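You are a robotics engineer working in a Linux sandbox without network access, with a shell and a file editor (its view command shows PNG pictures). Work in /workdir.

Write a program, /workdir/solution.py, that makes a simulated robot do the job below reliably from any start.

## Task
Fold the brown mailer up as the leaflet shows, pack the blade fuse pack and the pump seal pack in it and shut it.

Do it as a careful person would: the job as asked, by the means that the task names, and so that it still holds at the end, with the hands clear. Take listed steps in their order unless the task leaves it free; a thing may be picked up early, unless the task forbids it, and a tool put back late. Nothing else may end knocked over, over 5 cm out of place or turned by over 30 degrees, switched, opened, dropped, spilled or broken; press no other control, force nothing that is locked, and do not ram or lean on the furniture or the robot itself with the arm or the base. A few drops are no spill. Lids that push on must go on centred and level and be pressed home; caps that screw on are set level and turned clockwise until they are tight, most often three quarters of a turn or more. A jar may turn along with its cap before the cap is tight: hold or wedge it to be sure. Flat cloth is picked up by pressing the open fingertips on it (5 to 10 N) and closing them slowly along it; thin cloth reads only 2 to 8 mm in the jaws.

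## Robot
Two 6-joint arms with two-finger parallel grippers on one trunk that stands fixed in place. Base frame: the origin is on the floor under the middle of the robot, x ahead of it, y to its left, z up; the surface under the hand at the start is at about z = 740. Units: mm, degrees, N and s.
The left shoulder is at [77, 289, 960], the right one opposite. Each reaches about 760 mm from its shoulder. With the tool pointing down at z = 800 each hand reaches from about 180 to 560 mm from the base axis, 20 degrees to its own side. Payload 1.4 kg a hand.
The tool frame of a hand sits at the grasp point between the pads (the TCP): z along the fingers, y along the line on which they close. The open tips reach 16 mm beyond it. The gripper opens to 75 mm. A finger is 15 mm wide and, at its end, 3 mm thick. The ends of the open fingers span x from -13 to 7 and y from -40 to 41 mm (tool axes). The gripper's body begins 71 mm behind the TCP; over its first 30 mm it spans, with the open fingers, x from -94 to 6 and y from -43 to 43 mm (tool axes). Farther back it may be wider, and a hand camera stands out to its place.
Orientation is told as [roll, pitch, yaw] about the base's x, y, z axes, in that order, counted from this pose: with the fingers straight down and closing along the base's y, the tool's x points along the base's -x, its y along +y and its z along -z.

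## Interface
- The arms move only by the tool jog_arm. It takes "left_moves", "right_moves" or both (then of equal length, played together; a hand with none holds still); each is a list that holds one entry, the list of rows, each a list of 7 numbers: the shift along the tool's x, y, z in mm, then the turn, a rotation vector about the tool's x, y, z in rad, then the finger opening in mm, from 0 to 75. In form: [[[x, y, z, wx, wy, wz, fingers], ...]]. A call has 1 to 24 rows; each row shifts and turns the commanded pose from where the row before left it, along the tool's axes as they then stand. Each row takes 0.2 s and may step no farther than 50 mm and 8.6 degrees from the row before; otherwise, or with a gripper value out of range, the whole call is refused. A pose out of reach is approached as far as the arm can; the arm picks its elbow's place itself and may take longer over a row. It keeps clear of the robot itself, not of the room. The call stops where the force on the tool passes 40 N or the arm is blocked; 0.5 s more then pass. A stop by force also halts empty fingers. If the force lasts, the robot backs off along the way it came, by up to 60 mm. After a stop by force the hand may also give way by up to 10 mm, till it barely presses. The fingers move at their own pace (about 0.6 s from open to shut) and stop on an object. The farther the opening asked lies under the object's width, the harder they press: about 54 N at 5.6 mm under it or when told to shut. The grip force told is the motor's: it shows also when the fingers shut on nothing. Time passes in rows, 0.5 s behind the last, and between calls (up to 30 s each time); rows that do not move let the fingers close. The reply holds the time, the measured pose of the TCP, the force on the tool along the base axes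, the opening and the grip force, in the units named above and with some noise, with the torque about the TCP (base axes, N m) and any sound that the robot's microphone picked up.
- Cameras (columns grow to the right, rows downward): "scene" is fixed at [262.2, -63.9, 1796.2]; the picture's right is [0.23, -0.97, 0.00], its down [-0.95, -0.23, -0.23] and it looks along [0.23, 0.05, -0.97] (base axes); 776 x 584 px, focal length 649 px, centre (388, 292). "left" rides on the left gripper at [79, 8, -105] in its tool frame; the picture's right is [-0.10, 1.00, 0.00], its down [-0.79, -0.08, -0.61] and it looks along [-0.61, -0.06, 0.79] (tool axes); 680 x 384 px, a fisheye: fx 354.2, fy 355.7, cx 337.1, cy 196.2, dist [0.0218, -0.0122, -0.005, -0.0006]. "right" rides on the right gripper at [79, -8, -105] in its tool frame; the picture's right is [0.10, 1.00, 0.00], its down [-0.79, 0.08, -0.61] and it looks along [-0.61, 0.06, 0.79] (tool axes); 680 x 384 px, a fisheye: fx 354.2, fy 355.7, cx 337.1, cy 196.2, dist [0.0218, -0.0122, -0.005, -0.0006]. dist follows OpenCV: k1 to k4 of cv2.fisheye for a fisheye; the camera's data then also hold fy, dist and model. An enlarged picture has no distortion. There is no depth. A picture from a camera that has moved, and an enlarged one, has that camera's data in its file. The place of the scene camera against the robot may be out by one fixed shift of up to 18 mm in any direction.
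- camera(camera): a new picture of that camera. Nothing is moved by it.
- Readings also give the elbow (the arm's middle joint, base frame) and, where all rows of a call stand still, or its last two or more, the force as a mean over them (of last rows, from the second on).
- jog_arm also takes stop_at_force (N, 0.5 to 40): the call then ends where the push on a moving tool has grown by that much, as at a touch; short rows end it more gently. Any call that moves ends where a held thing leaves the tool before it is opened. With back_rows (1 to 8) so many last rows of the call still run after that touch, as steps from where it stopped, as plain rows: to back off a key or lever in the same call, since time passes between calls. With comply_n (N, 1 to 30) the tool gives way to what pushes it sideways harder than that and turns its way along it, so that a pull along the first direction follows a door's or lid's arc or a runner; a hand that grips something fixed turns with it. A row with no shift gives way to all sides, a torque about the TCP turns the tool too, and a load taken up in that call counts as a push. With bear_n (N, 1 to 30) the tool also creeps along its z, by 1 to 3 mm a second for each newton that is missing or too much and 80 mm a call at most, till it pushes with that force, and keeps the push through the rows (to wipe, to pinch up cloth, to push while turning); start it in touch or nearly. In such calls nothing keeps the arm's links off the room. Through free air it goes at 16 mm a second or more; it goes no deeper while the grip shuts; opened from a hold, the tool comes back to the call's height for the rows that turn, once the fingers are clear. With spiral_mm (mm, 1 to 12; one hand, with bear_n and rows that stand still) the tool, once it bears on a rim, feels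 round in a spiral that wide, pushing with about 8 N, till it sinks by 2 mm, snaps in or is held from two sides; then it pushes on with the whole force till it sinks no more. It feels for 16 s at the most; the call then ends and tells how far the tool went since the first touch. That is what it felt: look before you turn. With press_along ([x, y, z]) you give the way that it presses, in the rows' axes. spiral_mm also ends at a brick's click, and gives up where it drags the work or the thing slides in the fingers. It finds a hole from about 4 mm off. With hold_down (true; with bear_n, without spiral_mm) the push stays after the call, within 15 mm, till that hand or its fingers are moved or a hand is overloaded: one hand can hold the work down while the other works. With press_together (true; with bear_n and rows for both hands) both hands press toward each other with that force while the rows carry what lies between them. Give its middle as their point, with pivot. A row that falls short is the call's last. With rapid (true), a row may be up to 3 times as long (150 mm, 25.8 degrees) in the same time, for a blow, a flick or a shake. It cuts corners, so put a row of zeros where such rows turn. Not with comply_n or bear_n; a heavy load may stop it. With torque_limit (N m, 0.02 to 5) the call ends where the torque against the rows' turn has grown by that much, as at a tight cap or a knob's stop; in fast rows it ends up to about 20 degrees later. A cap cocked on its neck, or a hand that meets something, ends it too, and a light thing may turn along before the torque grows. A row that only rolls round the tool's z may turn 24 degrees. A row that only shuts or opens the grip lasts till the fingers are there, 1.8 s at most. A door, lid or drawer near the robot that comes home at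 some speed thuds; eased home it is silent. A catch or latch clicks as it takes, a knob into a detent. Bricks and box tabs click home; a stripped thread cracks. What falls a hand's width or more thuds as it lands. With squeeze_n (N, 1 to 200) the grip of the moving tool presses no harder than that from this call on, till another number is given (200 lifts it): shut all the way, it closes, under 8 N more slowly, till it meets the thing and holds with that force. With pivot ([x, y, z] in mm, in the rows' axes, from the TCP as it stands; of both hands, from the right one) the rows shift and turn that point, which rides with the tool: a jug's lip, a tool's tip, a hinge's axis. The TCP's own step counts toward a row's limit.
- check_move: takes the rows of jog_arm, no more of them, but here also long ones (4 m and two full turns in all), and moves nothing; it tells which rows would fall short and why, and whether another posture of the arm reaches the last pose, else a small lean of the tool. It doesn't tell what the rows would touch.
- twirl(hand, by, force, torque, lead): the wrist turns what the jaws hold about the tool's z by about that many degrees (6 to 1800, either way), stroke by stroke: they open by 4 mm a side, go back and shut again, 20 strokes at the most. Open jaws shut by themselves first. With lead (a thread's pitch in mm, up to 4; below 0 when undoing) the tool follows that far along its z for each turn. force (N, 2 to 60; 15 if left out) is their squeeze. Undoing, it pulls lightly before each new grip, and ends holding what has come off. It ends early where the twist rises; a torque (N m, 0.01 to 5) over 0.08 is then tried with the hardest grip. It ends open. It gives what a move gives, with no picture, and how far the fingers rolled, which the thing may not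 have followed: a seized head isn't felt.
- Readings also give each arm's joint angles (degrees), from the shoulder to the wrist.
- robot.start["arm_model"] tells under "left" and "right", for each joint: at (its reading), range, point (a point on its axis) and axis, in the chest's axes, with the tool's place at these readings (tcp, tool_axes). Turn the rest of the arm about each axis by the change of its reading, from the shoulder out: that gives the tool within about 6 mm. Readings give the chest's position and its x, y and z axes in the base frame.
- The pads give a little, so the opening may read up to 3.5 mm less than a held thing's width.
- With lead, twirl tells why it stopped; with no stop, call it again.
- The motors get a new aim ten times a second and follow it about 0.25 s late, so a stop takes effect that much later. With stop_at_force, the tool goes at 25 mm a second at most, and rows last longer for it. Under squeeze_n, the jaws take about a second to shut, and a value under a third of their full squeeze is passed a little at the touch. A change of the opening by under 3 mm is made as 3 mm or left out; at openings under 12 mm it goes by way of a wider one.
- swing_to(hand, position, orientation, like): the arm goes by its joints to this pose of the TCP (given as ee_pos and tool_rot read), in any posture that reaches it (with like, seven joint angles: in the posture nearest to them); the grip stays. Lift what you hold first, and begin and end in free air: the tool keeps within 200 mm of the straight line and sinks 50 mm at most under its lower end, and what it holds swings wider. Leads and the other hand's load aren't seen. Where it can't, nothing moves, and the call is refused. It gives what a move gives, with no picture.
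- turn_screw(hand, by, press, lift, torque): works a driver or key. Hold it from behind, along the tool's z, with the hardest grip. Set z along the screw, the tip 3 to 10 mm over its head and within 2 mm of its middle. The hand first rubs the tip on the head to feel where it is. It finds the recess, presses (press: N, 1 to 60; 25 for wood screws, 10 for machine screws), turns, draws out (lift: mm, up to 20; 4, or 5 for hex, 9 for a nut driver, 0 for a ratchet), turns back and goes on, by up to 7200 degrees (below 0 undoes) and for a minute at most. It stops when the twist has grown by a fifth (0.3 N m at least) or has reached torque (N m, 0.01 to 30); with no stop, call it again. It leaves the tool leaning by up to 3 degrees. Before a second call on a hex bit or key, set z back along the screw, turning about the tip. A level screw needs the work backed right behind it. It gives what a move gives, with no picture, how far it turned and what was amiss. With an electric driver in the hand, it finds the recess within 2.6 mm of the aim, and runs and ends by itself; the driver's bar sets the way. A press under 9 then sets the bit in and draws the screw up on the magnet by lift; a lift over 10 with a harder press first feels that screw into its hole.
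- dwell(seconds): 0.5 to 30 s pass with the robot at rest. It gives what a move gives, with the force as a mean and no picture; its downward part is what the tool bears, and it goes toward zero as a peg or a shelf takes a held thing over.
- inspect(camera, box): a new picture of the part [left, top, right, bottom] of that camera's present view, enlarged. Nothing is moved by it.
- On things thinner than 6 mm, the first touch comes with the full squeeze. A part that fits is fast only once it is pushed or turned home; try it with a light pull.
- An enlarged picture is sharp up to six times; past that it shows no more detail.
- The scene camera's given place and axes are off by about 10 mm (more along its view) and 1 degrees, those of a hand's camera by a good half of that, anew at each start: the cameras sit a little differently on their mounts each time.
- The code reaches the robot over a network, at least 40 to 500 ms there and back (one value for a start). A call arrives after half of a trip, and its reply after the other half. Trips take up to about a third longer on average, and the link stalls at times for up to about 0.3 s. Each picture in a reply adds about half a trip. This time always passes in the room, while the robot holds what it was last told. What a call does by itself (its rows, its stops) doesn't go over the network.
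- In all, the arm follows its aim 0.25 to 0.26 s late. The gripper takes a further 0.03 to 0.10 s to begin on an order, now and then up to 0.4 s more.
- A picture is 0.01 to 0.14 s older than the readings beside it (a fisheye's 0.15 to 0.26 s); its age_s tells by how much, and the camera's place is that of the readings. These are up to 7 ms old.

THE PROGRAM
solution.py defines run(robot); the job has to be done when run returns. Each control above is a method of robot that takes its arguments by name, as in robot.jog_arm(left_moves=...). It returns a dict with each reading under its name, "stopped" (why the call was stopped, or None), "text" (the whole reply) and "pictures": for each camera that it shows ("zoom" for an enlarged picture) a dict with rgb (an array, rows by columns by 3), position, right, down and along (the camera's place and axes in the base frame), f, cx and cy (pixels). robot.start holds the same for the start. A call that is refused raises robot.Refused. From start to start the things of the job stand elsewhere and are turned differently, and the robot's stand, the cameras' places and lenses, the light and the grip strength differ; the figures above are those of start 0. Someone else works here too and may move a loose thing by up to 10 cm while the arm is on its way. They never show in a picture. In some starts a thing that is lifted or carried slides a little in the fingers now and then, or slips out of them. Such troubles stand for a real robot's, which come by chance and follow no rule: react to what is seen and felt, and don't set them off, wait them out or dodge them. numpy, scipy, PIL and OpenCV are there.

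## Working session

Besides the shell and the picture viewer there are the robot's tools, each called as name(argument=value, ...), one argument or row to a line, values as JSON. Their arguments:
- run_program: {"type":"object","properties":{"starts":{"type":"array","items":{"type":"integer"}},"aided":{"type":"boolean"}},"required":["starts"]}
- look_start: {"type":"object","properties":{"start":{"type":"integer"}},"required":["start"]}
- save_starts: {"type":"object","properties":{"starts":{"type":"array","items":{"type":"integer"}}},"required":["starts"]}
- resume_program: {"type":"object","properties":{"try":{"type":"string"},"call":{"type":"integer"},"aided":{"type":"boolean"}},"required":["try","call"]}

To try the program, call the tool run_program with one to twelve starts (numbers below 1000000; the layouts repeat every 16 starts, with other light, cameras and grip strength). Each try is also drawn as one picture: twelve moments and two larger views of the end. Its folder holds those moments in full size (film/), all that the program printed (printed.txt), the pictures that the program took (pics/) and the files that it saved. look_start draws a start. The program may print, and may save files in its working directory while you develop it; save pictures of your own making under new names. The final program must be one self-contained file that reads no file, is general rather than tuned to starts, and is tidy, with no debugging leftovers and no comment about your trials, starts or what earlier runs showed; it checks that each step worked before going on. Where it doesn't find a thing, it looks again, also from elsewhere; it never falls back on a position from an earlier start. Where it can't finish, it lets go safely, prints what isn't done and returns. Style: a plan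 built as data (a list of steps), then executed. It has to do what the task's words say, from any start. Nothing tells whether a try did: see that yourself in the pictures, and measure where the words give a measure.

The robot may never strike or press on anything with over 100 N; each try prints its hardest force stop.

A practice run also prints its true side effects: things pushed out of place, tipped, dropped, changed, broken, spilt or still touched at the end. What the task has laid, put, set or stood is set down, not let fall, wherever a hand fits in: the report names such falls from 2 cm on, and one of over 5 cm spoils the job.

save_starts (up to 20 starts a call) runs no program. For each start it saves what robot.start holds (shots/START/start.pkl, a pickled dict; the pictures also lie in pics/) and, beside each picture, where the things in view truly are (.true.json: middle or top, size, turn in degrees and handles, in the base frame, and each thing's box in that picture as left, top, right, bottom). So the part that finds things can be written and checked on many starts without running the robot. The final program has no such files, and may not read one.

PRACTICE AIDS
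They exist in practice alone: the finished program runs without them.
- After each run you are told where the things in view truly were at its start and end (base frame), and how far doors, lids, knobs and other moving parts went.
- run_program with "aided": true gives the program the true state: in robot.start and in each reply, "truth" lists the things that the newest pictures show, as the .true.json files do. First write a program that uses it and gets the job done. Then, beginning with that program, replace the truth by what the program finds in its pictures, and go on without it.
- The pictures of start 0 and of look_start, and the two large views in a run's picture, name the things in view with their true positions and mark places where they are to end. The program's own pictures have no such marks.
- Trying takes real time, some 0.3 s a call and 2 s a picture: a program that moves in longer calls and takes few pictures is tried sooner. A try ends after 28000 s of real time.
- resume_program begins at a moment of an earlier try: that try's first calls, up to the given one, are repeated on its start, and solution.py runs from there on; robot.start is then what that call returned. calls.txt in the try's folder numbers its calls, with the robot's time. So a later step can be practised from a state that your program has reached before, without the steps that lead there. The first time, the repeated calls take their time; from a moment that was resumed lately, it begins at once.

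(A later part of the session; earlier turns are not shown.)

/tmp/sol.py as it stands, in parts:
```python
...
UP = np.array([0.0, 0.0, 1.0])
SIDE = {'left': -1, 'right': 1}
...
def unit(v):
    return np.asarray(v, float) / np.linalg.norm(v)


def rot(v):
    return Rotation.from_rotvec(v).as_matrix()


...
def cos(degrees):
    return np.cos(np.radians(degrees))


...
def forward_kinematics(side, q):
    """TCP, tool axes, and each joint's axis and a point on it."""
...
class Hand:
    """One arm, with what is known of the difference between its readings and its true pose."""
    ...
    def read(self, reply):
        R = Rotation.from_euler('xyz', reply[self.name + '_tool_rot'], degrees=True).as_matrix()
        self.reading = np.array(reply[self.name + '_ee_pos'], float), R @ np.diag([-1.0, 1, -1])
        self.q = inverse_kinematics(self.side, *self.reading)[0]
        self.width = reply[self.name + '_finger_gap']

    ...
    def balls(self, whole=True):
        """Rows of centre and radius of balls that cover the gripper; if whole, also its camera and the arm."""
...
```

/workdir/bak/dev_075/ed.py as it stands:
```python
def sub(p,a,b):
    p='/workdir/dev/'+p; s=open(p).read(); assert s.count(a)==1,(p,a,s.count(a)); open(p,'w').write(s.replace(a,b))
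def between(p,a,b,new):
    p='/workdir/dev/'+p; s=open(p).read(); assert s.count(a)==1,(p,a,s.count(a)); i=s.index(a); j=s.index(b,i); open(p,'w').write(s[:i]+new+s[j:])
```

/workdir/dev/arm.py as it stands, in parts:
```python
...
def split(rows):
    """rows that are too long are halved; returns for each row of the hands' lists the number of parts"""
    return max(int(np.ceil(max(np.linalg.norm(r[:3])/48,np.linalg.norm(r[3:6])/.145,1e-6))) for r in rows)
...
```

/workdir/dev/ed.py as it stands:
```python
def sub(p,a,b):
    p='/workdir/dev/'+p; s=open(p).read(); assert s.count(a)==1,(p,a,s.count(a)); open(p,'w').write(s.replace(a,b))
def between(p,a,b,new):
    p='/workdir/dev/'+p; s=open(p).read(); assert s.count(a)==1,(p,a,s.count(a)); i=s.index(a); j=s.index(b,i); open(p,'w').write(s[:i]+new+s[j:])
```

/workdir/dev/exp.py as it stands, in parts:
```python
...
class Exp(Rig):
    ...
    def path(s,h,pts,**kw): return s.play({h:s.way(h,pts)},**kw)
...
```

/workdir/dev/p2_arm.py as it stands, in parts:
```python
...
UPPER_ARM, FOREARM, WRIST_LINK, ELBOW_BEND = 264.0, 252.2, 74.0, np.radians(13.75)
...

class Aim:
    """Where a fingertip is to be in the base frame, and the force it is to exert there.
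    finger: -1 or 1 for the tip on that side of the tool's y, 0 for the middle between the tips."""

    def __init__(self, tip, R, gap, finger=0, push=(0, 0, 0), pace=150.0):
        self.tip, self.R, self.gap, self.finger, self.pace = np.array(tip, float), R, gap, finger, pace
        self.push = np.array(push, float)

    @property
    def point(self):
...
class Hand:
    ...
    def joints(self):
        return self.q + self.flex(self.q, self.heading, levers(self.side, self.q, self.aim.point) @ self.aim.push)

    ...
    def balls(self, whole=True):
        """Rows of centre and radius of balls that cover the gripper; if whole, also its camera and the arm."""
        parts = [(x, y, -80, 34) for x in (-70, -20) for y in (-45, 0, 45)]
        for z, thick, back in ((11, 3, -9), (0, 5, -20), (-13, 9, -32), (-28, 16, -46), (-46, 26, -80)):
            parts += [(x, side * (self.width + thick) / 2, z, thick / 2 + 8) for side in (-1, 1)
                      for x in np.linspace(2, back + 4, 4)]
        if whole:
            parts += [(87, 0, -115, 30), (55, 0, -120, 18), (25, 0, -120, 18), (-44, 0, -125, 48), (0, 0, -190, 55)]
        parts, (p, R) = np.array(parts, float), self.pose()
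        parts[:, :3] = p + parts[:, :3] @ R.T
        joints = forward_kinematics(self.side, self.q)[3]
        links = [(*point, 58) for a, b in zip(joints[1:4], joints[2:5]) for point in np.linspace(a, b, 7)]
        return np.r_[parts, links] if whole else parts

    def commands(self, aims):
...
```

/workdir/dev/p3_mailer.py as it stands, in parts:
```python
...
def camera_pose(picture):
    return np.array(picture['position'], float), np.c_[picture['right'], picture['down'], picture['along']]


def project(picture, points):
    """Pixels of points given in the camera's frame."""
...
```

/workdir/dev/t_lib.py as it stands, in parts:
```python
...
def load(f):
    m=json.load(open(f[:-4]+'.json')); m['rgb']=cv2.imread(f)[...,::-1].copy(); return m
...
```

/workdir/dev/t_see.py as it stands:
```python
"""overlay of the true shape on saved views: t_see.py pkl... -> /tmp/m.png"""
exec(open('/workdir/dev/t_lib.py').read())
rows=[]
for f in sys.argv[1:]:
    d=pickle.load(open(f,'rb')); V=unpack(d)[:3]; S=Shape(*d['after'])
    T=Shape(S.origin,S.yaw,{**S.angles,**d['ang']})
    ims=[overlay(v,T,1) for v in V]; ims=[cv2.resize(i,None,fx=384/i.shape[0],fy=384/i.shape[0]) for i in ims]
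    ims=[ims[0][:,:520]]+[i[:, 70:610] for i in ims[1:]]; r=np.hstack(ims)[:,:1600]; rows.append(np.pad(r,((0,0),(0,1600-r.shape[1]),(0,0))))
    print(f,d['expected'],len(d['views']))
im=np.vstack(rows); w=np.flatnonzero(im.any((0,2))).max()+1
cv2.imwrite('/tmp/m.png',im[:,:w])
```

```bash
cd /workdir; sed -n '/^29 fold/,$p' runs/076_start13/log.txt | cut -c1-200; sed -n '/^29 fold/,$p' runs/076_start1/log.txt | cut -c1-200
```

```text
29 fold the tuck flap call 563 t=1198
      .564 fold_tuck r[52 53 212] e[0 0 -2] p[0 0 0] g50 |  | 367 1 -89
      .566 fold_tuck r[53 21 181] e[1 1 -2] p[0 1.7 0 ] g2 | tk=75 | 367 1 -89
      .567 fold_tuck r[53 21 182] e[1 -1 -2] p[0  1.7 -4.8] g2 |  | 367 1 -89
      .568 fold_tuck r[53 16 176] e[1 0 -3] p[0  1.6 -4.4] g13 | lid=13 tk=65 | 367 1 -89
      .569 fold_tuck r[53 14 174] e[1 2 4] p[-0.1 1.5 -3.9] g18 |  | 367 1 -89
      .570 fold_tuck r[52 14 173] e[0 1 9] p[-0.1 1.3 -4.1] g25 | tk=67 | 367 1 -89
      .571 fold_tuck r[51 24 174] e[-1 4 14] p[-0.1 1.4 -4.8] g25 | lid=10 tk=71 | 367 1 -89
      .572 fold_tuck r[51 27 173] e[-1 1 16] p[-0  1.2 -5.8] g25 | tk=74 | 367 1 -89
      .573 fold_tuck r[51 28 173] e[-1 1 16] p[0  1.4 -5.8] g25 |  | 367 1 -89
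      .575 fold_tuck r[172 -36 220] e[2 9 -0] p[0 0 0] g44 | B=91 lid=6 tk=42 | 367 1 -89
      .576 see r[195 -30 216] e[0 -0 -4] p[0 0 0] g44 |  | 367 1 -89
   #578 363,-3,-90 d-4,-4,-1 q0.84/162 tk=43 wL=109(94)
      .579 fold_tuck r[51 12 195] e[-1 -2 -5] p[0 0 0] g50 |  | 367 1 -89
      .581 fold_tuck r[50 12 181] e[-2 1 -2] p[0 1.7 0 ] g2 | tk=72 | 367 1 -89
      .582 fold_tuck r[50 12 182] e[-2 -1 -2] p[0  2.2 -4.9] g2 |  | 367 1 -89
      .583 fold_tuck r[51  5 171] e[-1 -1 -3] p[-0  2 -4.2] g14 | B=89 lid=9 tk=86 | 367 1 -89
      .584 fold_tuck r[50  4 166] e[-2 0 -1] p[0.1 1.9 -3.7] g18 | tk=93 | 367 1 -89
      .585 fold_tuck r[50  7 161] e[-2 1 0] p[0.3 1.9 -3.5] g24 | tk=104 | 367 1 -89
      .586 fold_tuck r[50 14 159] e[-2 2 3] p[0.5 1.9 -3.4] g24 | lid=6 tk=111 | 367 1 -89
      .587 fold_tuck r[50 16 154] e[-2 -2 0] p[0.7 1.8 -3.6] g24 | tk=120 | 367 1 -89
      .588 fold_tuck r[50 21 154] e[-2 1 1] p[0.9 2.1 -3.6] g24 | lid=4 tk=124 | 367 1 -89
      .590 fold_tuck r[171 -38 220] e[1 7 0] p[0 0 0] g44 | lid=6 tk=72 | 367 1 -89
      .591 see r[195 -32 217] e[-0 -2 -3] p[0 0 0] g44 |  | 367 1 -89
   #593 363,-3,-90 d-4,-4,-1 q0.81/151 tk=76(72) wL=109(94)
30 tilt the lid call 593 t=1258
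      .594 let_go l[54 -57 44] e[-3 0 3] p[-0 0 0] g3 |  | 367 0 -89
      .596 let_go l[170 -59 132] e[-0 11 2] p[-0 0 0] g36 |  | 367 1 -90
      .597 see l[192 -31 220] e[-3 -1 -0] p[-0 0 0] g36 |  | 367 1 -90
   #600 362,-3,-91 d-5,-4,-1 q0.77/249 wL=107(94) wR=94
      .601 tilt_lid r[9 36 179] e[1 -1 2] p[0 0 -2] g24 | tk=84 | 367 1 -90
      .602 tilt_lid r[8 22 175] e[0 -7 2] p[0 -0.4 -4.5] g24 | lid=13 tk=90 | 367 1 -90
      .603 tilt_lid r[9 16 172] e[1 -2 2] p[-0  0.6 -5.1] g24 | lid=16 tk=93 | 367 1 -90
      .604 tilt_lid r[8  5 166] e[0 1 2] p[-0.1 0.8 -4.5] g24 | B=91 tk=99 | 367 1 -90
      .605 tilt_lid r[7 -4 159] e[-1 9 7] p[-0.1 0.7 -3.7] g24 | lid=21 tk=104 | 367 1 -90
      .606 tilt_lid r[8 -4 136] e[-0 -1 1] p[-0  0.5 -3.9] g24 | lid=41 tk=98 | 367 1 -90
      .607 tilt_lid r[170 -11 223] e[-0 -1 3] p[0 0 0] g24 | lid=19 tk=72 | 370 2 -90
      .608 see r[195 -30 221] e[-0 -0 1] p[0 0 0] g24 |  | 370 2 -90
   #611 363,-1,-91 d-7,-3,-1 q0.84/256 lid=20 tk=74 wL=105(94)
31 shut the lid call 611 t=1283
      .612 tuck_in r[6 -24 170] e[-2 -4 0] p[0 0 0] g60 |  | 370 2 -90
      .613 tuck_in r[6 -26 161] e[-2 -2 1] p[0  0 -0.4] g60 | tk=83 | 370 2 -90
      .614 tuck_in r[7 -29 147] e[-1 -4 -1] p[0.2 0.2 -1.1] g55 | lid=25 tk=93 | 370 2 -90
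      .615 tuck_in r[7 -27 139] e[-1 -3 0] p[0.2 0.5 -1.6] g51 | lid=29 tk=101 | 370 2 -90
      .616 tuck_in r[8 -26 132] e[0 -5 2] p[0.3 0.8 -2 ] g43 | lid=34 tk=111 | 370 2 -90
      .617 tuck_in r[9 -35 116] e[1 -4 0] p[0.2 1.2 -2.1] g43 | lid=43 | 370 2 -90
      .618 tuck_in r[9 -40 105] e[1 -3 1] p[0.1 1.2 -2.1] g43 | lid=49 | 370 2 -90
   #620 364,-1,-91 d-6,-3,-1 q0.82/113 lid=51 tk=110(112) wL=104(94)
      .621 tuck_in r[8 -44 94] e[0 -4 -0] p[0  0 -1.8] g43 | lid=55 | 370 2 -90
      .622 tuck_in r[9 -47 86] e[1 -4 -0] p[-0  0.3 -1.8] g43 | lid=60 | 370 2 -90
      .623 tuck_in r[9 -48 74] e[1 -3 -3] p[-0.1 0.7 -1.8] g43 | lid=66 | 372 2 -90
      .624 tuck_in r[9 -48 66] e[1 -2 -3] p[-0.2 1 -1.5] g43 | lid=71 | 373 3 -90
      .625 tuck_in r[6 -6 85] e[-2 10 1] p[-0 -0.5 -3 ] g75 | lid=75 tk=101 | 370 3 -91
      .626 shut_lid r[7 -8 70] e[-1 0 -5] p[0  0 -4.5] g75 | F=89 lid=88 tk=92 | 369 3 -91
      .627 shut_lid r[7 -9 67] e[-1 0 -1] p[0.1 -0 -4.1] g75 | lid=91 tk=89 | 369 3 -91
      .628 shut_lid r[7 -9 66] e[-1 0 1] p[0.2 -0.1 -4 ] g75 |  | 369 3 -91
      .629 shut_lid r[6 -10 66] e[-1 -1 1] p[0  0 -12] g75 |  | 369 3 -91
      .631 release r[1 -5 142] e[-5 4 6] p[0 0 0] g75 |  | 369 3 -91
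      .632 see r[195 -31 217] e[0 -1 -3] p[0 0 0] g75 |  | 369 3 -91
   #635 364,-1,-92 d-5,-4,-1 q0.75/218 lid=91 tk=86 wL=104(94)
      .636 park l[425 -103 183] e[-3 -2 -2] p[-0 0 0] g36 r[432 -69 181] e[-1 -2 -4] p[0 0 0] g75 |  | 369 3 -91
29 fold the tuck flap call 551 t=1190
      .552 fold_tuck r[52 53 214] e[0 1 -0] p[0 0 0] g50 |  | 367 -6 -90
      .554 fold_tuck r[53 21 181] e[1 1 -2] p[0 1.7 0 ] g2 | B=88 tk=77 | 367 -6 -90
      .555 fold_tuck r[52 21 183] e[0 -1 -1] p[-0  1.7 -4.8] g2 |  | 367 -6 -90
      .556 fold_tuck r[53 14 176] e[1 -1 -3] p[0  1.6 -4.4] g13 | lid=6 tk=84 | 367 -6 -90
      .557 fold_tuck r[53 12 172] e[1 -0 1] p[-0.1 1.6 -3.9] g18 | tk=88 | 367 -6 -90
      .558 fold_tuck r[52 14 164] e[0 1 -1] p[-0.2 1.6 -3.9] g25 | tk=103 | 367 -6 -90
      .559 fold_tuck r[52 21 161] e[0 1 1] p[-0.3 1.7 -3.7] g25 | lid=3 tk=111 | 367 -6 -90
      .560 fold_tuck r[52 27 158] e[0 1 1] p[-0.3 1.7 -3.8] g25 | lid=1 tk=119 | 367 -6 -90
      .561 fold_tuck r[53 27 157] e[1 -1 1] p[-0.3 1.7 -3.8] g25 |  | 367 -6 -90
      .563 fold_tuck r[172 -38 221] e[2 7 1] p[0 0 0] g44 | B=89 lid=5 tk=70 | 367 -6 -90
      .564 see r[196 -32 217] e[1 -2 -3] p[0 0 0] g44 |  | 367 -6 -90
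   #566 365,-1,-90 d-2,5,0 q0.91/167 tk=75(70) wL=101(93)
30 tilt the lid call 566 t=1222
      .567 let_go l[54 -59 47] e[-2 0 3] p[-0 0 0] g3 |  | 366 -7 -91
      .569 let_go l[172 -67 133] e[2 3 3] p[-0 0 0] g35 |  | 366 -6 -91
      .570 see l[196 -30 220] e[1 0 0] p[-0 0 0] g35 |  | 366 -6 -91
   #573 363,-1,-90 d-3,5,1 q0.81/281 wL=95
      .574 tilt_lid r[11 37 180] e[3 -2 2] p[0 0 -2] g24 | tk=79 | 366 -6 -91
      .575 tilt_lid r[11 22 175] e[3 -8 1] p[0 -0.4 -4.5] g24 | lid=12 tk=87 | 366 -6 -91
      .576 tilt_lid r[11 17 173] e[3 -2 2] p[-0.3 0.7 -5.1] g24 | lid=14 tk=90 | 366 -6 -91
      .577 tilt_lid r[11  5 168] e[3 1 4] p[-0.6 0.9 -4.5] g24 | B=91 lid=20 | 366 -6 -91
      .578 tilt_lid r[11 -17 153] e[3 -4 0] p[-0.8 0.7 -3.8] g24 | lid=34 tk=93 | 366 -6 -91
      .579 tilt_lid r[11 -7 135] e[3 -4 -1] p[-0.8 1.4 -3.3] g24 | lid=44 | 366 -6 -91
      .580 tilt_lid r[171 -9 224] e[1 1 4] p[0 0 0] g24 | lid=21 tk=70 | 373 -3 -92
      .581 see r[195 -28 223] e[0 2 3] p[0 0 0] g24 |  | 373 -3 -92
   #584 369,2,-91 d-4,5,1 q0.91/297 lid=22 tk=73(70) wL=89(93) wR=90(95)
31 shut the lid call 584 t=1248
      .585 tuck_in r[8 -27 170] e[-0 -3 2] p[0 0 0] g60 |  | 373 -3 -92
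      .586 tuck_in r[8 -28 160] e[-0 -2 2] p[0  0 -0.4] g61 | tk=82 | 373 -3 -92
      .587 tuck_in r[8 -32 146] e[-0 -3 0] p[0  0.2 -1.1] g57 | lid=27 tk=91 | 374 -3 -92
      .588 tuck_in r[8 -30 137] e[-0 -3 1] p[0  0.5 -1.8] g52 | lid=31 tk=99 | 374 -3 -92
      .589 tuck_in r[8 -29 128] e[0 -6 1] p[0  0.7 -2.3] g44 | lid=37 tk=110 | 374 -3 -92
      .590 tuck_in r[9 -36 117] e[1 -5 1] p[0  1.2 -2.3] g44 | lid=44 | 374 -3 -92
      .591 tuck_in r[9 -42 104] e[1 -5 -0] p[-0  1.2 -2.3] g44 | lid=51 | 374 -3 -92
   #593 373,1,-92 d-5,4,-0 q0.69/86 lid=52 tk=107 wR=89(95)
      .594 tuck_in r[6 -32 112] e[-1 -3 -1] p[0 0 -2] g38 | lid=47 tk=116 | 382 -3 -92
      .595 tuck_in r[7 -37 103] e[-1 -3 1] p[0.1 0.3 -1.9] g37 | lid=53 | 382 -3 -92
   #597 378,2,-91 d-4,5,1 q0.81/106 lid=55(53) tk=111(114) wL=94 wR=88(95)
      .598 tuck_in r[8 -42 91] e[-0 -8 -2] p[0  0 -1.8] g38 | lid=60 tk=111 | 386 -3 -92
      .599 tuck_in r[8 -41 83] e[-0 -5 -2] p[0  0.7 -1.6] g37 | lid=65 tk=110 | 390 -3 -92
      .600 tuck_in r[8 -37 78] e[0 0 1] p[0  1.1 -1.4] g39 | tk=107 | 395 -4 -91
      .601 tuck_in r[8 -39 68] e[0 -1 -1] p[0  1.1 -1.5] g39 | lid=71 | 396 -4 -91
      .602 tuck_in r[10 -9 82] e[2 7 -2] p[0 -0.5 -3 ] g75 | lid=79 tk=99 | 387 -6 -94
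      .603 shut_lid r[11 -11 70] e[3 -1 -5] p[0  0 -4.5] g75 | lid=89 tk=91 | 386 -7 -94
      .604 shut_lid r[11 -11 67] e[3 -0 -1] p[-0.2 0.1 -4 ] g75 | lid=91 tk=89 | 386 -7 -94
      .605 shut_lid r[10 -12 66] e[2 -1 1] p[-0.5 0.1 -3.9] g75 |  | 386 -7 -94
      .606 shut_lid r[12 -12 66] e[1 -1 1] p[0  0 -12] g75 |  | 386 -7 -94
      .608 release r[7 -6 144] e[-5 6 8] p[0 0 0] g75 |  | 386 -7 -94
      .609 see l[197 -31 219] e[2 -1 -1] p[-0 0 0] g35 r[198 -30 220] e[3 -0 -0] p[0 0 0] g75 |  | 386 -7 -94
   #612 382,-1,-93 d-4,6,1 q0.94/292 lid=93 tk=90 wR=87(95)
      .613 park l[425 -128 185] e[1 -1 -0] p[-0 0 0] g35 r[434 -79 184] e[0 -2 -1] p[0 0 0] g75 |  | 386 -7 -94
```

```bash
cd /workdir; for d in runs/076* runs/071* runs/072*; do echo $d; grep -A3 'ear in call' $d/log.txt | grep -v '!!' | grep -A2 'right front\|right back' | cut -c1-110 | grep fold_ear; awk '/left (front|back) ear in call/{f=1} f&&/fold_ear l/{print substr($0,1,110); f=0}' $d/log.txt; done
```

```text
runs/076_start1
      .179 fold_ear r[130 80 13] e[-1 3 0] p[0 0 0] g0 |  | 370 -10 -91
      .180 fold_ear r[131 64  8] e[1 0 -5] p[-0.2 -0  0 ] g0 | eBR=2 | 370 -10 -91
      .196 fold_ear r[134 -79  7] e[3 -3 -5] p[0 0 0] g0 |  | 370 -10 -91
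      .197 fold_ear r[128 -62 11] e[-3 2 -3] p[-0.2 0  0 ] g0 | eFR=1 | 370 -10 -91
      .240 fold_ear l[133 77 14] e[2 1 1] p[-0 0 0] g0 |  | 370 -4 -90
      .257 fold_ear l[139 -84  6] e[8 -8 -6] p[-0 0 0] g0 |  | 370 -4 -90
runs/076_start11
      .185 fold_ear r[129 80 14] e[-2 3 1] p[0 0 0] g0 |  | 377 -12 -93
      .186 fold_ear r[130 65 12] e[-1 1 -1] p[-0.2 -0  0 ] g0 | eBR=1 | 377 -12 -93
      .202 fold_ear r[137 -82  5] e[6 -5 -7] p[0 0 0] g0 |  | 376 -11 -93
      .203 fold_ear r[127 -59 13] e[-3 5 -0] p[-0.2 0  0 ] g0 | eFR=3 | 376 -11 -93
      .246 fold_ear l[131 77 13] e[0 0 1] p[-0 0 0] g0 |  | 378 -8 -93
      .263 fold_ear l[135 -84  7] e[4 -7 -5] p[-0 0 0] g0 |  | 378 -8 -93
runs/076_start13
      .186 fold_ear r[129 78 13] e[-2 2 1] p[0 0 0] g0 |  | 370 1 -89
      .187 fold_ear r[129 64 12] e[-1 -0 -2] p[-0.2 -0  0 ] g0 | eBR=4 | 370 1 -89
      .203 fold_ear r[135 -85  5] e[4 -8 -8] p[0 0 0] g0 |  | 370 1 -89
      .204 fold_ear r[126 -62 12] e[-5 2 -2] p[-0.2 0  0 ] g0 | eFR=1 | 370 1 -89
      .246 fold_ear l[131 78 14] e[0 1 1] p[-0 0 0] g0 |  | 370 5 -89
      .263 fold_ear l[136 -84  6] e[5 -7 -6] p[-0 0 0] g0 |  | 370 5 -89
runs/076_start3
      .177 fold_ear r[129 79 13] e[-2 2 0] p[0 0 0] g0 |  | 363 -3 -91
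      .178 fold_ear r[129 63  9] e[-1 -1 -5] p[-0.2 -0  0 ] g0 | eBR=2 | 363 -3 -91
      .194 fold_ear r[134 -84  5] e[3 -7 -7] p[0 0 0] g0 |  | 363 -3 -91
      .195 fold_ear r[126 -61 14] e[-5 3 0] p[-0.2 0  0 ] g0 | eFR=2 | 363 -3 -91
      .237 fold_ear l[131 81 16] e[-0 5 4] p[-0 0 0] g0 |  | 365 1 -90
      .254 fold_ear l[135 -81  9] e[4 -4 -4] p[-0 0 0] g0 |  | 365 1 -90
runs/076_start6
      .187 fold_ear r[130 78 14] e[-1 1 1] p[0 0 0] g0 |  | 364 3 -89
      .188 fold_ear r[131 63 10] e[0 -1 -3] p[-0.2 -0  0 ] g0 | eBR=2 | 364 3 -89
      .205 fold_ear r[136 -85  7] e[5 -9 -5] p[0 0 0] g0 |  | 364 3 -89
      .206 fold_ear r[127 -62 16] e[-3 2 2] p[-0.2 0  0 ] g0 | eFR=1 | 364 3 -89
runs/076_start7
      .168 fold_ear STOP r[218 68 80] e[0 0 0] p[0 0 0] g0 |  | 382 -1 -87
runs/076_start8
      .195 fold_ear r[132 79 12] e[1 3 -0] p[0 0 0] g0 |  | 370 -11 -90
      .196 fold_ear r[132 64  9] e[2 -1 -5] p[-0.2 -0  0 ] g0 | eBR=3 | 370 -11 -90
      .212 fold_ear r[140 -88  4] e[9 -11 -8] p[0 0 0] g0 |  | 368 -11 -90
      .213 fold_ear r[140 -87  4] e[10 -23 -9] p[-0.2 0  0 ] g0 |  | 368 -11 -90
      .270 fold_ear l[129 77 13] e[-2 1 1] p[-0 0 0] g0 |  | 381 -10 -87
      .287 fold_ear l[135 -83  6] e[4 -6 -6] p[-0 0 0] g0 |  | 381 -10 -87
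runs/076_start9
      .237 fold_ear r[131 80 13] e[0 3 1] p[0 0 0] g0 |  | 365 -12 -94
      .238 fold_ear r[131 65 10] e[0 1 -3] p[-0.2 -0  0 ] g0 | eBR=1 | 365 -12 -94
      .255 fold_ear r[135 -83  5] e[4 -6 -7] p[0 0 0] g0 |  | 365 -12 -94
      .256 fold_ear r[128 -61 12] e[-3 3 -2] p[-0.2 0  0 ] g0 | eFR=1 | 365 -12 -94
      .298 fold_ear l[131 77 12] e[0 0 -1] p[-0 0 0] g0 |  | 367 -8 -93
      .315 fold_ear l[136 -84  5] e[5 -7 -7] p[-0 0 0] g0 |  | 367 -8 -93
runs/071_start12
runs/072_start3
      .177 fold_ear r[129 76 13] e[-2 -1 1] p[0 0 0] g0 |  | 366 1 -93
      .178 fold_ear r[129 63 11] e[-2 -1 -2] p[-0.2 -0  0 ] g0 | eBR=3 | 366 1 -93
      .195 fold_ear r[135 -85  7] e[4 -8 -6] p[0 0 0] g0 |  | 366 1 -93
      .196 fold_ear r[126 -62 15] e[-5 2 1] p[-0.2 0  0 ] g0 | eFR=1 | 366 1 -93
      .238 fold_ear l[130 81 14] e[-1 4 2] p[-0 0 0] g0 |  | 368 5 -93
      .255 fold_ear l[134 -82 10] e[3 -5 -3] p[-0 0 0] g0 |  | 368 5 -93
```

```bash
cd /workdir; cat /tmp/t7.py; ls runs/076_start6/ | head -80; ls runs/076_start6/film runs/076_start6/pics | head -40; grep -v '^      \.\|!!' runs/076_start6/log.txt | tail -22 | cut -c1-200; grep -v '^      \.\|!!' runs/076_start3/log.txt | tail -14 | cut -c1-200;  grep -v '^      \.\|!!' runs/076_start8/log.txt | tail -34 | cut -c1-200; nproc
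```

```text
exec(open('/workdir/dev/t_lib.py').read())
ims=[]
for f,k in [a.split(':') for a in sys.argv[1:]]:
    d=pickle.load(open(f,'rb')); v=unpack(d)[int(k)]; im=v.picture['rgb'][...,::-1].copy()
    for b in v.balls:
        c=(b[:3]-v.place)@v.axes
        if c[2]<20: continue
        px=project(v.picture,c[None])[0]; r=v.picture['f']*b[3]/np.linalg.norm(c)
        cv2.circle(im,tuple(np.int32(px)),int(r),(0,0,255),1)
    print(f,v.place,im.shape)
    ims.append(cv2.resize(im,(660,497)))
ims+= [np.zeros_like(ims[0])]*(len(ims)%2)
cv2.imwrite('/tmp/m.png',np.vstack([np.hstack(ims[i:i+2]) for i in range(0,len(ims),2)]))
calls.txt
ck_00.pkl
ck_01.pkl
ck_02.pkl
ck_03.pkl
ck_04.pkl
ck_05.pkl
ck_06.pkl
ck_07.pkl
ck_08.pkl
ck_09.pkl
ck_10.pkl
ck_11.pkl
ck_12.pkl
ck_13.pkl
film
film.png
log.txt
pics
printed.txt
see_0042.pkl
see_0076.pkl
see_0086.pkl
see_0128.pkl
see_0133.pkl
see_0168.pkl
see_0172.pkl
see_0179.pkl
see_0186.pkl
see_0204.pkl
see_0221.pkl
see_0231.pkl
see_0239.pkl
see_0245.pkl
see_0249.pkl
see_0255.pkl
see_0259.pkl
see_0263.pkl
solution.py
runs/076_start6/film:
00_0s.png
01_23s.png
02_65s.png
03_80s.png
04_104s.png
05_128s.png
06_181s.png
07_228s.png
08_337s.png
09_428s.png
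10_514s.png
11_517s.png

runs/076_start6/pics:
000_left.json
000_left.png
000_right.json
000_right.png
000_scene.json
000_scene.png
002_scene.json
002_scene.png
003_left.json
003_left.png
004_right.json
004_right.png
005_zoom.json
005_zoom.png
008_left.json
008_left.png
010_left.json
010_left.png
013_left.json
013_left.png
015_left.json
015_left.png
018_left.json
018_left.png
020_left.json
   #133 369,5,-89 d5,-3,-0 q0.91/342
   #168 366,6,-89 d4,-1,0 q0.81/433 F=65 B=47
7 fold the back wall up call 168 t=300
   #172 368,3,-89 d4,0,-0 q0.93/300 eFR=-0
   #179 368,4,-89 d4,1,-0 q0.85/230 B=85
8 fold the front wall up call 179 t=345
   #186 368,4,-89 d4,1,-0 q0.83/241 F=85 lid=6
9 fold the right back ear in call 186 t=381
   #204 369,4,-90 d5,1,-1 q0.90/258 B=70 eBR=93
10 fold the right front ear in call 204 t=427
   #221 368,4,-89 d4,1,-0 q0.88/269 F=77 eFR=90(93)
11 straighten the back wall call 221 t=470
   #231 369,2,-89 d5,-1,-0 q0.66/111 B=106
12 straighten the front wall call 231 t=485
   #239 369,1,-89 d5,-2,-0 q0.73/115 F=85 B=110
13 fold the left back ear in call 239 t=495
   #245 BAD 369,1,-89 d5,-2,-0 q0.06/28
   #249 368,-0,-89 d4,-3,-0 q0.61/181 eFR=98(93)
   #255 BAD 368,-0,-89 d3,-6,-0 q0.18/46 eFR=98(93)
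   #259 BAD 368,-0,-89 d3,-6,-0 q0.20/58 B=110(82) eFR=98(93)
   #263 BAD 368,-0,-89 d3,-6,-0 q0.11/34 B=110(82) eFR=98(93)
FAILED 13 fold the left back ear in call 263: the mailer does not look as it should | ['eFR=98(93)', 'eFR=98(93)', 'B=110(82) eFR=98(93)', 'B=110(82) eFR=98(93)']
   #317 362,2,-90 d-1,1,-0 q0.81/267 eFL=103(95) eBL=101(86) eBR=87 oR=22
18 roll the right side wall in call 317 t=712
  >>#336 stopped in row 6 (right hand): the held thing left the tool; the commanded pose is now the measured one
  >>#347 heard: click, click
   #353 377,22,-96 d-1,-2,-0 q0.85/321 lid=10 eFL=96 eBL=101(86) oR=91 tR=82(79) iR=98(100)
19 lock the right side wall call 353 t=771
   #360 376,23,-97 d-1,-1,0 q0.76/315 B=86 eBL=99(86) eFR=90 oR=90 tR=90 iR=90(87)
20 lift the left side call 360 t=786
   #367 367,1,-90 d-2,-1,-0 q0.80/167 eFL=91 eBL=87 wR=5(1)
   #387 367,1,-90 d-2,-0,-0 q0.76/164 eBL=83 oL=1
   #407 367,1,-90 d-2,0,-0 q0.78/163 oL=-3 wR=-0
   #427 367,1,-91 d-2,-0,-1 q0.66/167 oL=-3
   #447 367,0,-91 d-3,-1,-1 q0.67/169 oL=-3
FAILED 20 lift the left side call 447: could not lift the left side | ['eBL=83 oL=1', 'oL=-3 wR=-0', 'oL=-3', 'oL=-3']
   #325 376,-10,-87 d-5,1,-0 q0.86/394 eFR=94 eBR=88(85)
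   #330 372,-9,-87 d-6,2,0 q0.82/249 F=91 eBL=100(89)
   #350 372,-7,-87 d-6,3,0 q0.74/226 eFL=101(93) eBL=104(89) eBR=83 oR=35
18 roll the right side wall in call 350 t=706
  >>#369 stopped in row 6 (right hand): the held thing left the tool; the commanded pose is now the measured one
   #386 385,15,-93 d-4,0,0 q0.86/354 F=86 eFL=95(93) eBL=100(89) eBR=83(90) oR=89 tR=83(75) iR=97(104)
19 lock the right side wall call 386 t=756
  >>#388 heard: click, click
   #393 383,17,-93 d-6,2,-0 q0.83/344 B=87 eBL=94(89) eBR=90 oR=90 tR=90(94) iR=90(86)
20 lift the left side call 393 t=769
   #400 364,-2,-90 d-5,1,0 tilt1 q0.76/211 lid=9(6) eFL=91
   #420 362,-6,-90 d-6,1,-0 q0.82/194 F=90 eBL=90 oL=21
21 roll the left side wall in call 420 t=816
  >>#443 heard: click, click
   #450 372,-31,-87 d-6,2,-1 q0.73/229 wL=4(0) oL=90 tL=75(80) iL=103(100)
22 lock the left side wall call 450 t=859
   #457 372,-31,-86 d-6,2,-0 q0.80/246 lid=4 oL=90 tL=90(93) iL=90(86)
23 pack the blade fuse pack call 457 t=872
   #484 372,-33,-86 d-7,1,-0 q0.79/245 wL=-0
24 pack the pump seal pack call 487 t=914
   #512 372,-33,-86 d-7,1,-0 q0.82/263
25 crease the left wing call 513 t=948
   #520 363,0,-90 d-5,1,0 tilt1 q0.82/193
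   #530 362,-0,-90 d-5,1,0 tilt1 q0.83/178 wL=57(59)
26 fold the left wing call 530 t=981
   #545 BAD 362,-0,-90 d-5,2,0 q0.55/127 wL=57(95)
   #548 362,-1,-91 d-5,2,-1 q0.63/137 wL=96
27 crease the right wing call 548 t=1021
   #556 BAD 362,-1,-91 d-4,1,-1 q0.59/239
   #560 361,-1,-91 d-5,1,-1 q0.61/248
   #567 BAD 361,-1,-91 d-5,1,-1 q0.51/113
   #571 BAD 361,-1,-91 d-5,1,-1 q0.57/134
   #575 BAD 361,-1,-91 d-5,1,-1 q0.54/124
FAILED 27 crease the right wing call 575: the mailer does not look as it should | ['', '', '', '']
2
```

```bash
cd /workdir; cat > /tmp/arms.py <<'EOF'
exec(open('/workdir/dev/t_lib.py').read())
import os
def rd(f):
    m=json.load(open(f[:-4]+'.json')); m['rgb']=cv2.imread(f)[...,::-1].copy(); return m
ims=[]
for s in sys.argv[1:]:
    d=pickle.load(open(f'/workdir/shots/{s}/start.pkl','rb')); p=d['pictures']['scene']; place,axes=camera_pose(p)
    im=cv2.resize(p['rgb'][...,::-1],None,fx=2,fy=2,interpolation=cv2.INTER_CUBIC).copy(); P=[]
    for n in SIDE:
        h=Hand(n,d)
        for b in h.balls():
            c=(b[:3]-place)@axes; px=project(p,c[None])[0]*2; r=2*p['f']*b[3]/np.linalg.norm(c); P.append(px)
            if os.environ.get('B'): cv2.circle(im,tuple(np.int32(px)),int(r),(0,0,255),1)
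        at=forward_kinematics(h.side,h.q)[3]; px=np.int32(project(p,(at-place)@axes)*2)
        cv2.polylines(im,[px],False,(0,255,0),1)
        for x in px: cv2.circle(im,tuple(x),4,(0,255,0),-1)
    print(s,place)
    ims.append(cv2.resize(im,(900,677)))
cv2.imwrite('/tmp/m.png',np.vstack([np.hstack(ims[i:i+2]) for i in range(0,len(ims),2)]))
EOF
ls shots; python3 - <<'EOF'
import pickle,glob
for f in sorted(glob.glob('/workdir/shots/*/start.pkl'),key=lambda f:int(f.split('/')[-2])):
    d=pickle.load(open(f,'rb')); p=d['pictures']['scene']; print(f.split('/')[-2],[round(x) for x in p['position']],round(p['f']),p['rgb'].shape)
EOF
```

```text
0
1
10
11
12
13
14
15
2
3
4
5
6
7
8
9
0 [262, -64, 1796] 649 (584, 776, 3)
1 [178, -269, 1775] 508 (584, 776, 3)
2 [339, -207, 1797] 519 (584, 776, 3)
3 [359, -19, 1805] 660 (584, 776, 3)
4 [247, -156, 1817] 774 (584, 776, 3)
5 [361, -54, 1764] 630 (584, 776, 3)
6 [108, 464, 1518] 580 (584, 776, 3)
7 [413, -190, 1797] 506 (584, 776, 3)
8 [334, -135, 1764] 537 (584, 776, 3)
9 [318, -56, 1775] 674 (584, 776, 3)
10 [247, -104, 1795] 600 (584, 776, 3)
11 [240, -85, 1810] 445 (584, 776, 3)
12 [190, -233, 1769] 463 (584, 776, 3)
13 [240, -169, 1802] 406 (584, 776, 3)
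14 [156, -193, 2165] 665 (584, 776, 3)
15 [182, 126, 1744] 668 (584, 776, 3)
```

```bash
cd /workdir; python3 /tmp/arms.py 6 4 15 7
```

```text
6 [ 108.5  463.5 1518.3]
4 [ 246.7 -156.3 1817.3]
15 [ 182.1  126.5 1744.5]
7 [ 413.3 -189.6 1796.6]
```

View /tmp/m.png

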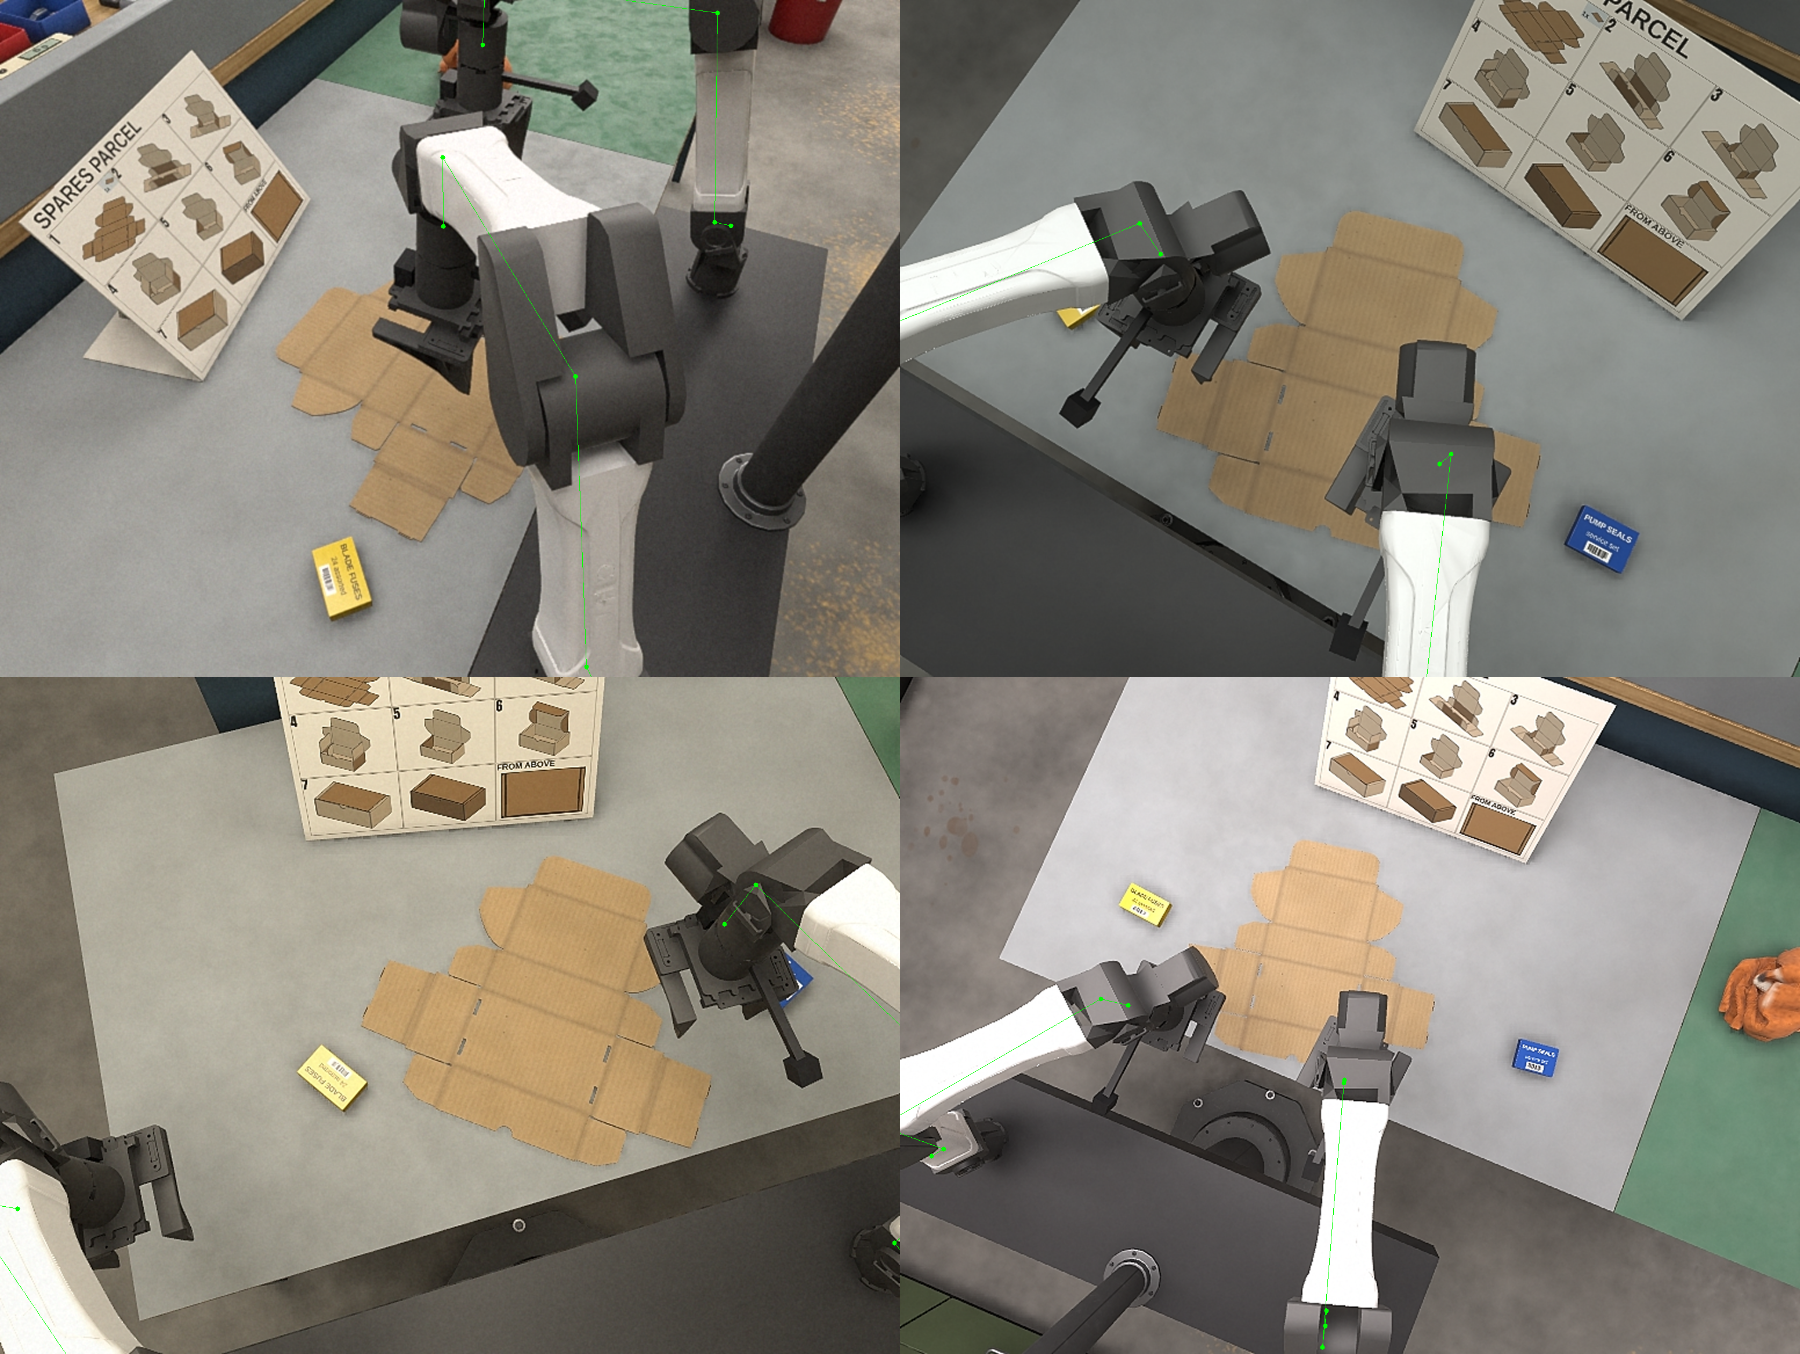

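```bash
cd /workdir; python3 dev/t_see.py runs/076_start8/see_0556.pkl runs/076_start8/see_0567.pkl runs/076_start3/see_0387.pkl runs/076_start6/see_0231.pkl
```

```text
runs/076_start8/see_0556.pkl {} 4
runs/076_start8/see_0567.pkl {} 3
runs/076_start3/see_0387.pkl {'left outer': 24} 2
runs/076_start6/see_0231.pkl {'back': 83} 2
```

View /tmp/m.png

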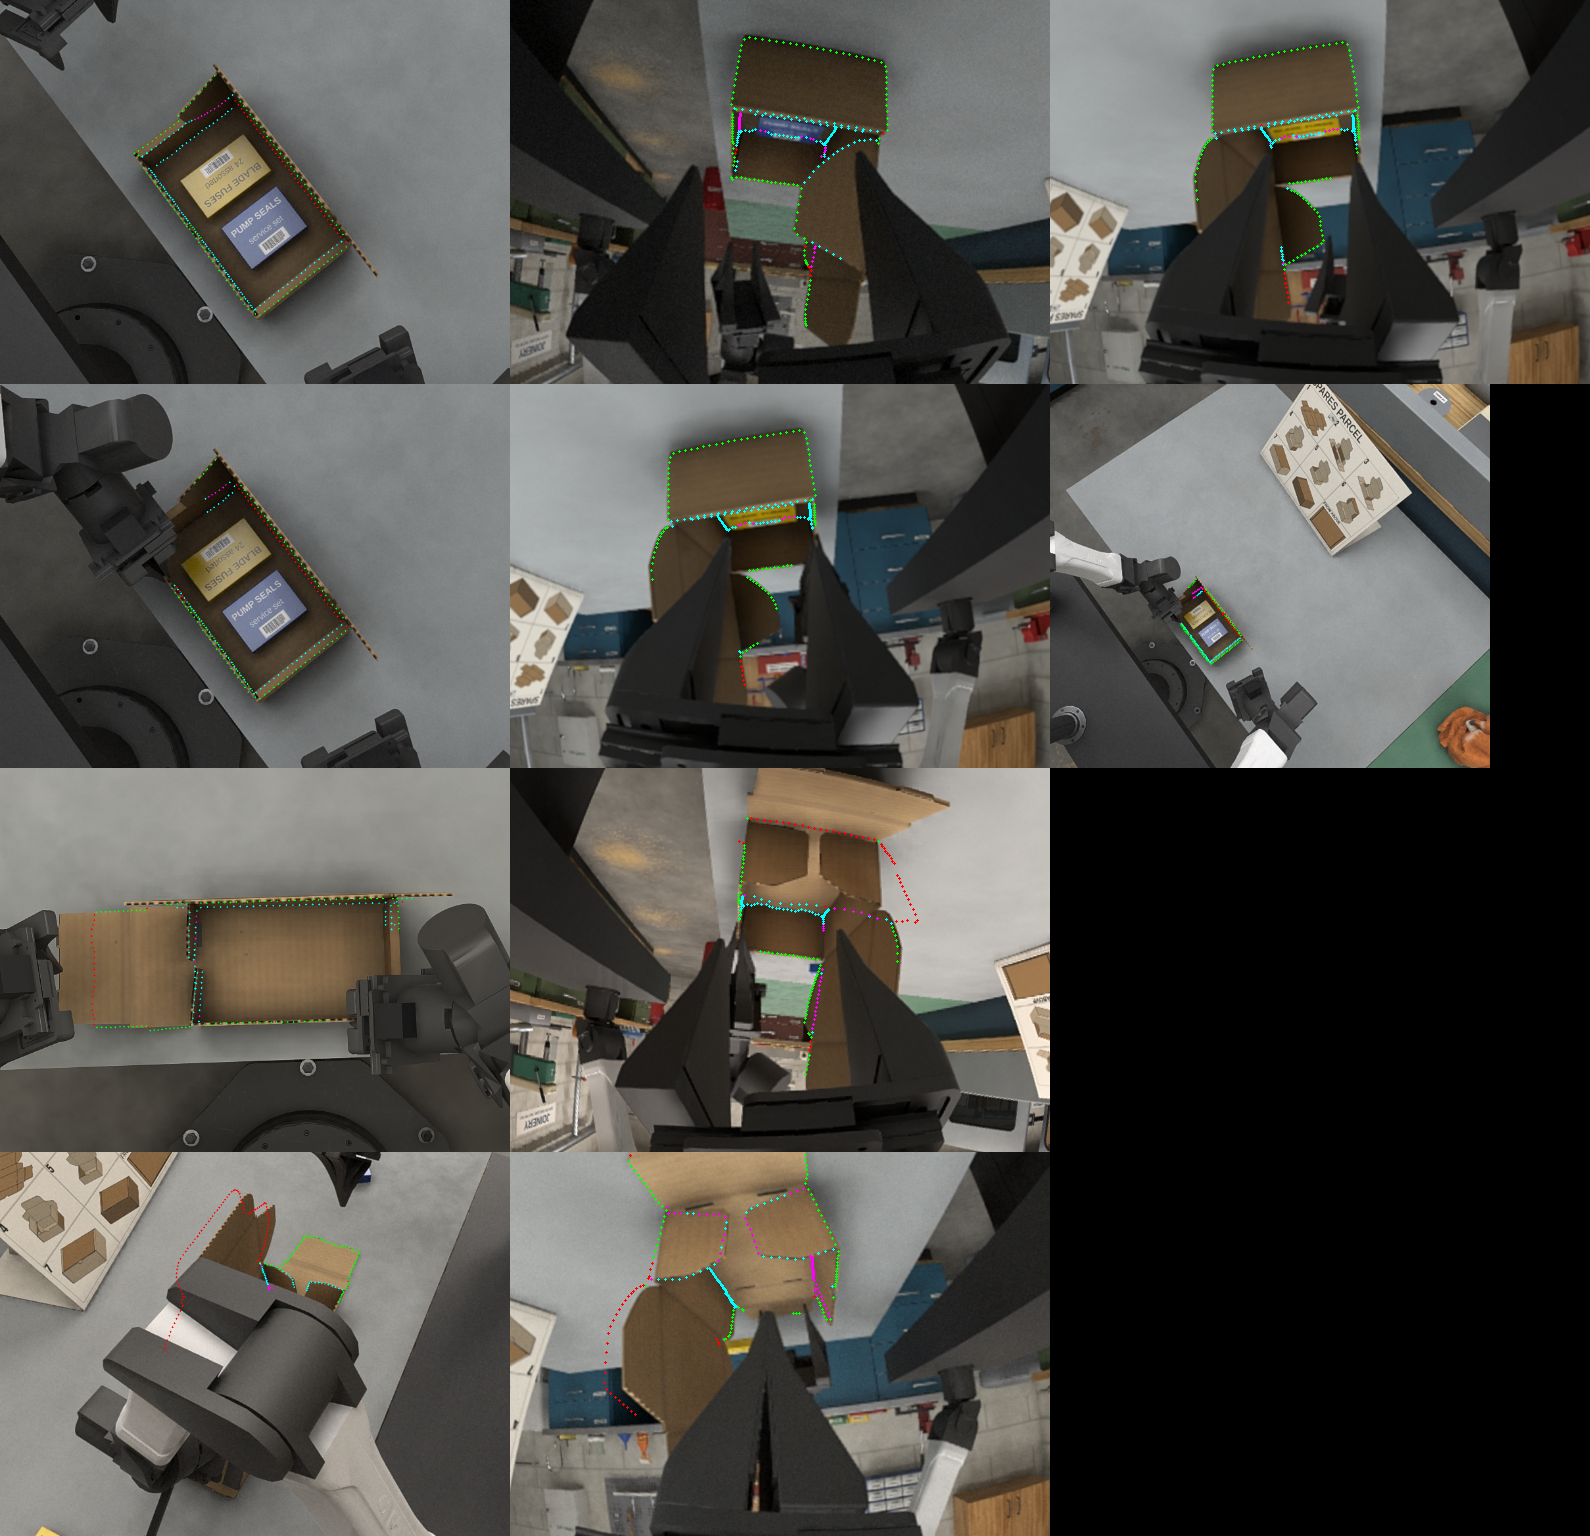

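```bash
cd /workdir; cp -r dev bak/dev_076; python3 - <<'EOF'
import sys; sys.path.insert(0,'dev')
from ed import *
sub('p2_arm.py','''        joints = forward_kinematics(self.side, self.q)[3]
        links = [(*point, 58) for a, b in zip(joints[1:4], joints[2:5]) for point in np.linspace(a, b, 7)]
        return np.r_[parts, links] if whole else parts
''','''        return np.r_[parts, arm_balls(*forward_kinematics(self.side, self.joints())[3][1:5])] if whole else parts
''')
sub('p2_arm.py','''class Aim:
''','''def arm_balls(shoulder, elbow, knuckle, wrist):
    """Rows of centre and radius of balls that cover the arm; its forearm is cranked, and a motor stands out at its wrist."""
    across = unit(np.cross(UP, knuckle - shoulder))
    crank = knuckle + rot(ELBOW_BEND * across) @ (elbow - knuckle) * np.cos(ELBOW_BEND)
    motor = np.cross(unit(wrist - knuckle), across)
    links = ((shoulder, elbow, 50), (elbow, crank, 58), (crank, (2 * crank + knuckle) / 3, 58), (crank, knuckle, 48),
             (knuckle, wrist, 52), (wrist, wrist + 72 * motor, 48))
    return [(*point, radius) for a, b, radius in links for point in np.linspace(a, b, int(np.linalg.norm(b - a) / 35) + 2)]


class Aim:
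''')
EOF
B=1 python3 /tmp/arms.py 6 4 15 7
```

```text
6 [ 108.5  463.5 1518.3]
4 [ 246.7 -156.3 1817.3]
15 [ 182.1  126.5 1744.5]
7 [ 413.3 -189.6 1796.6]
```

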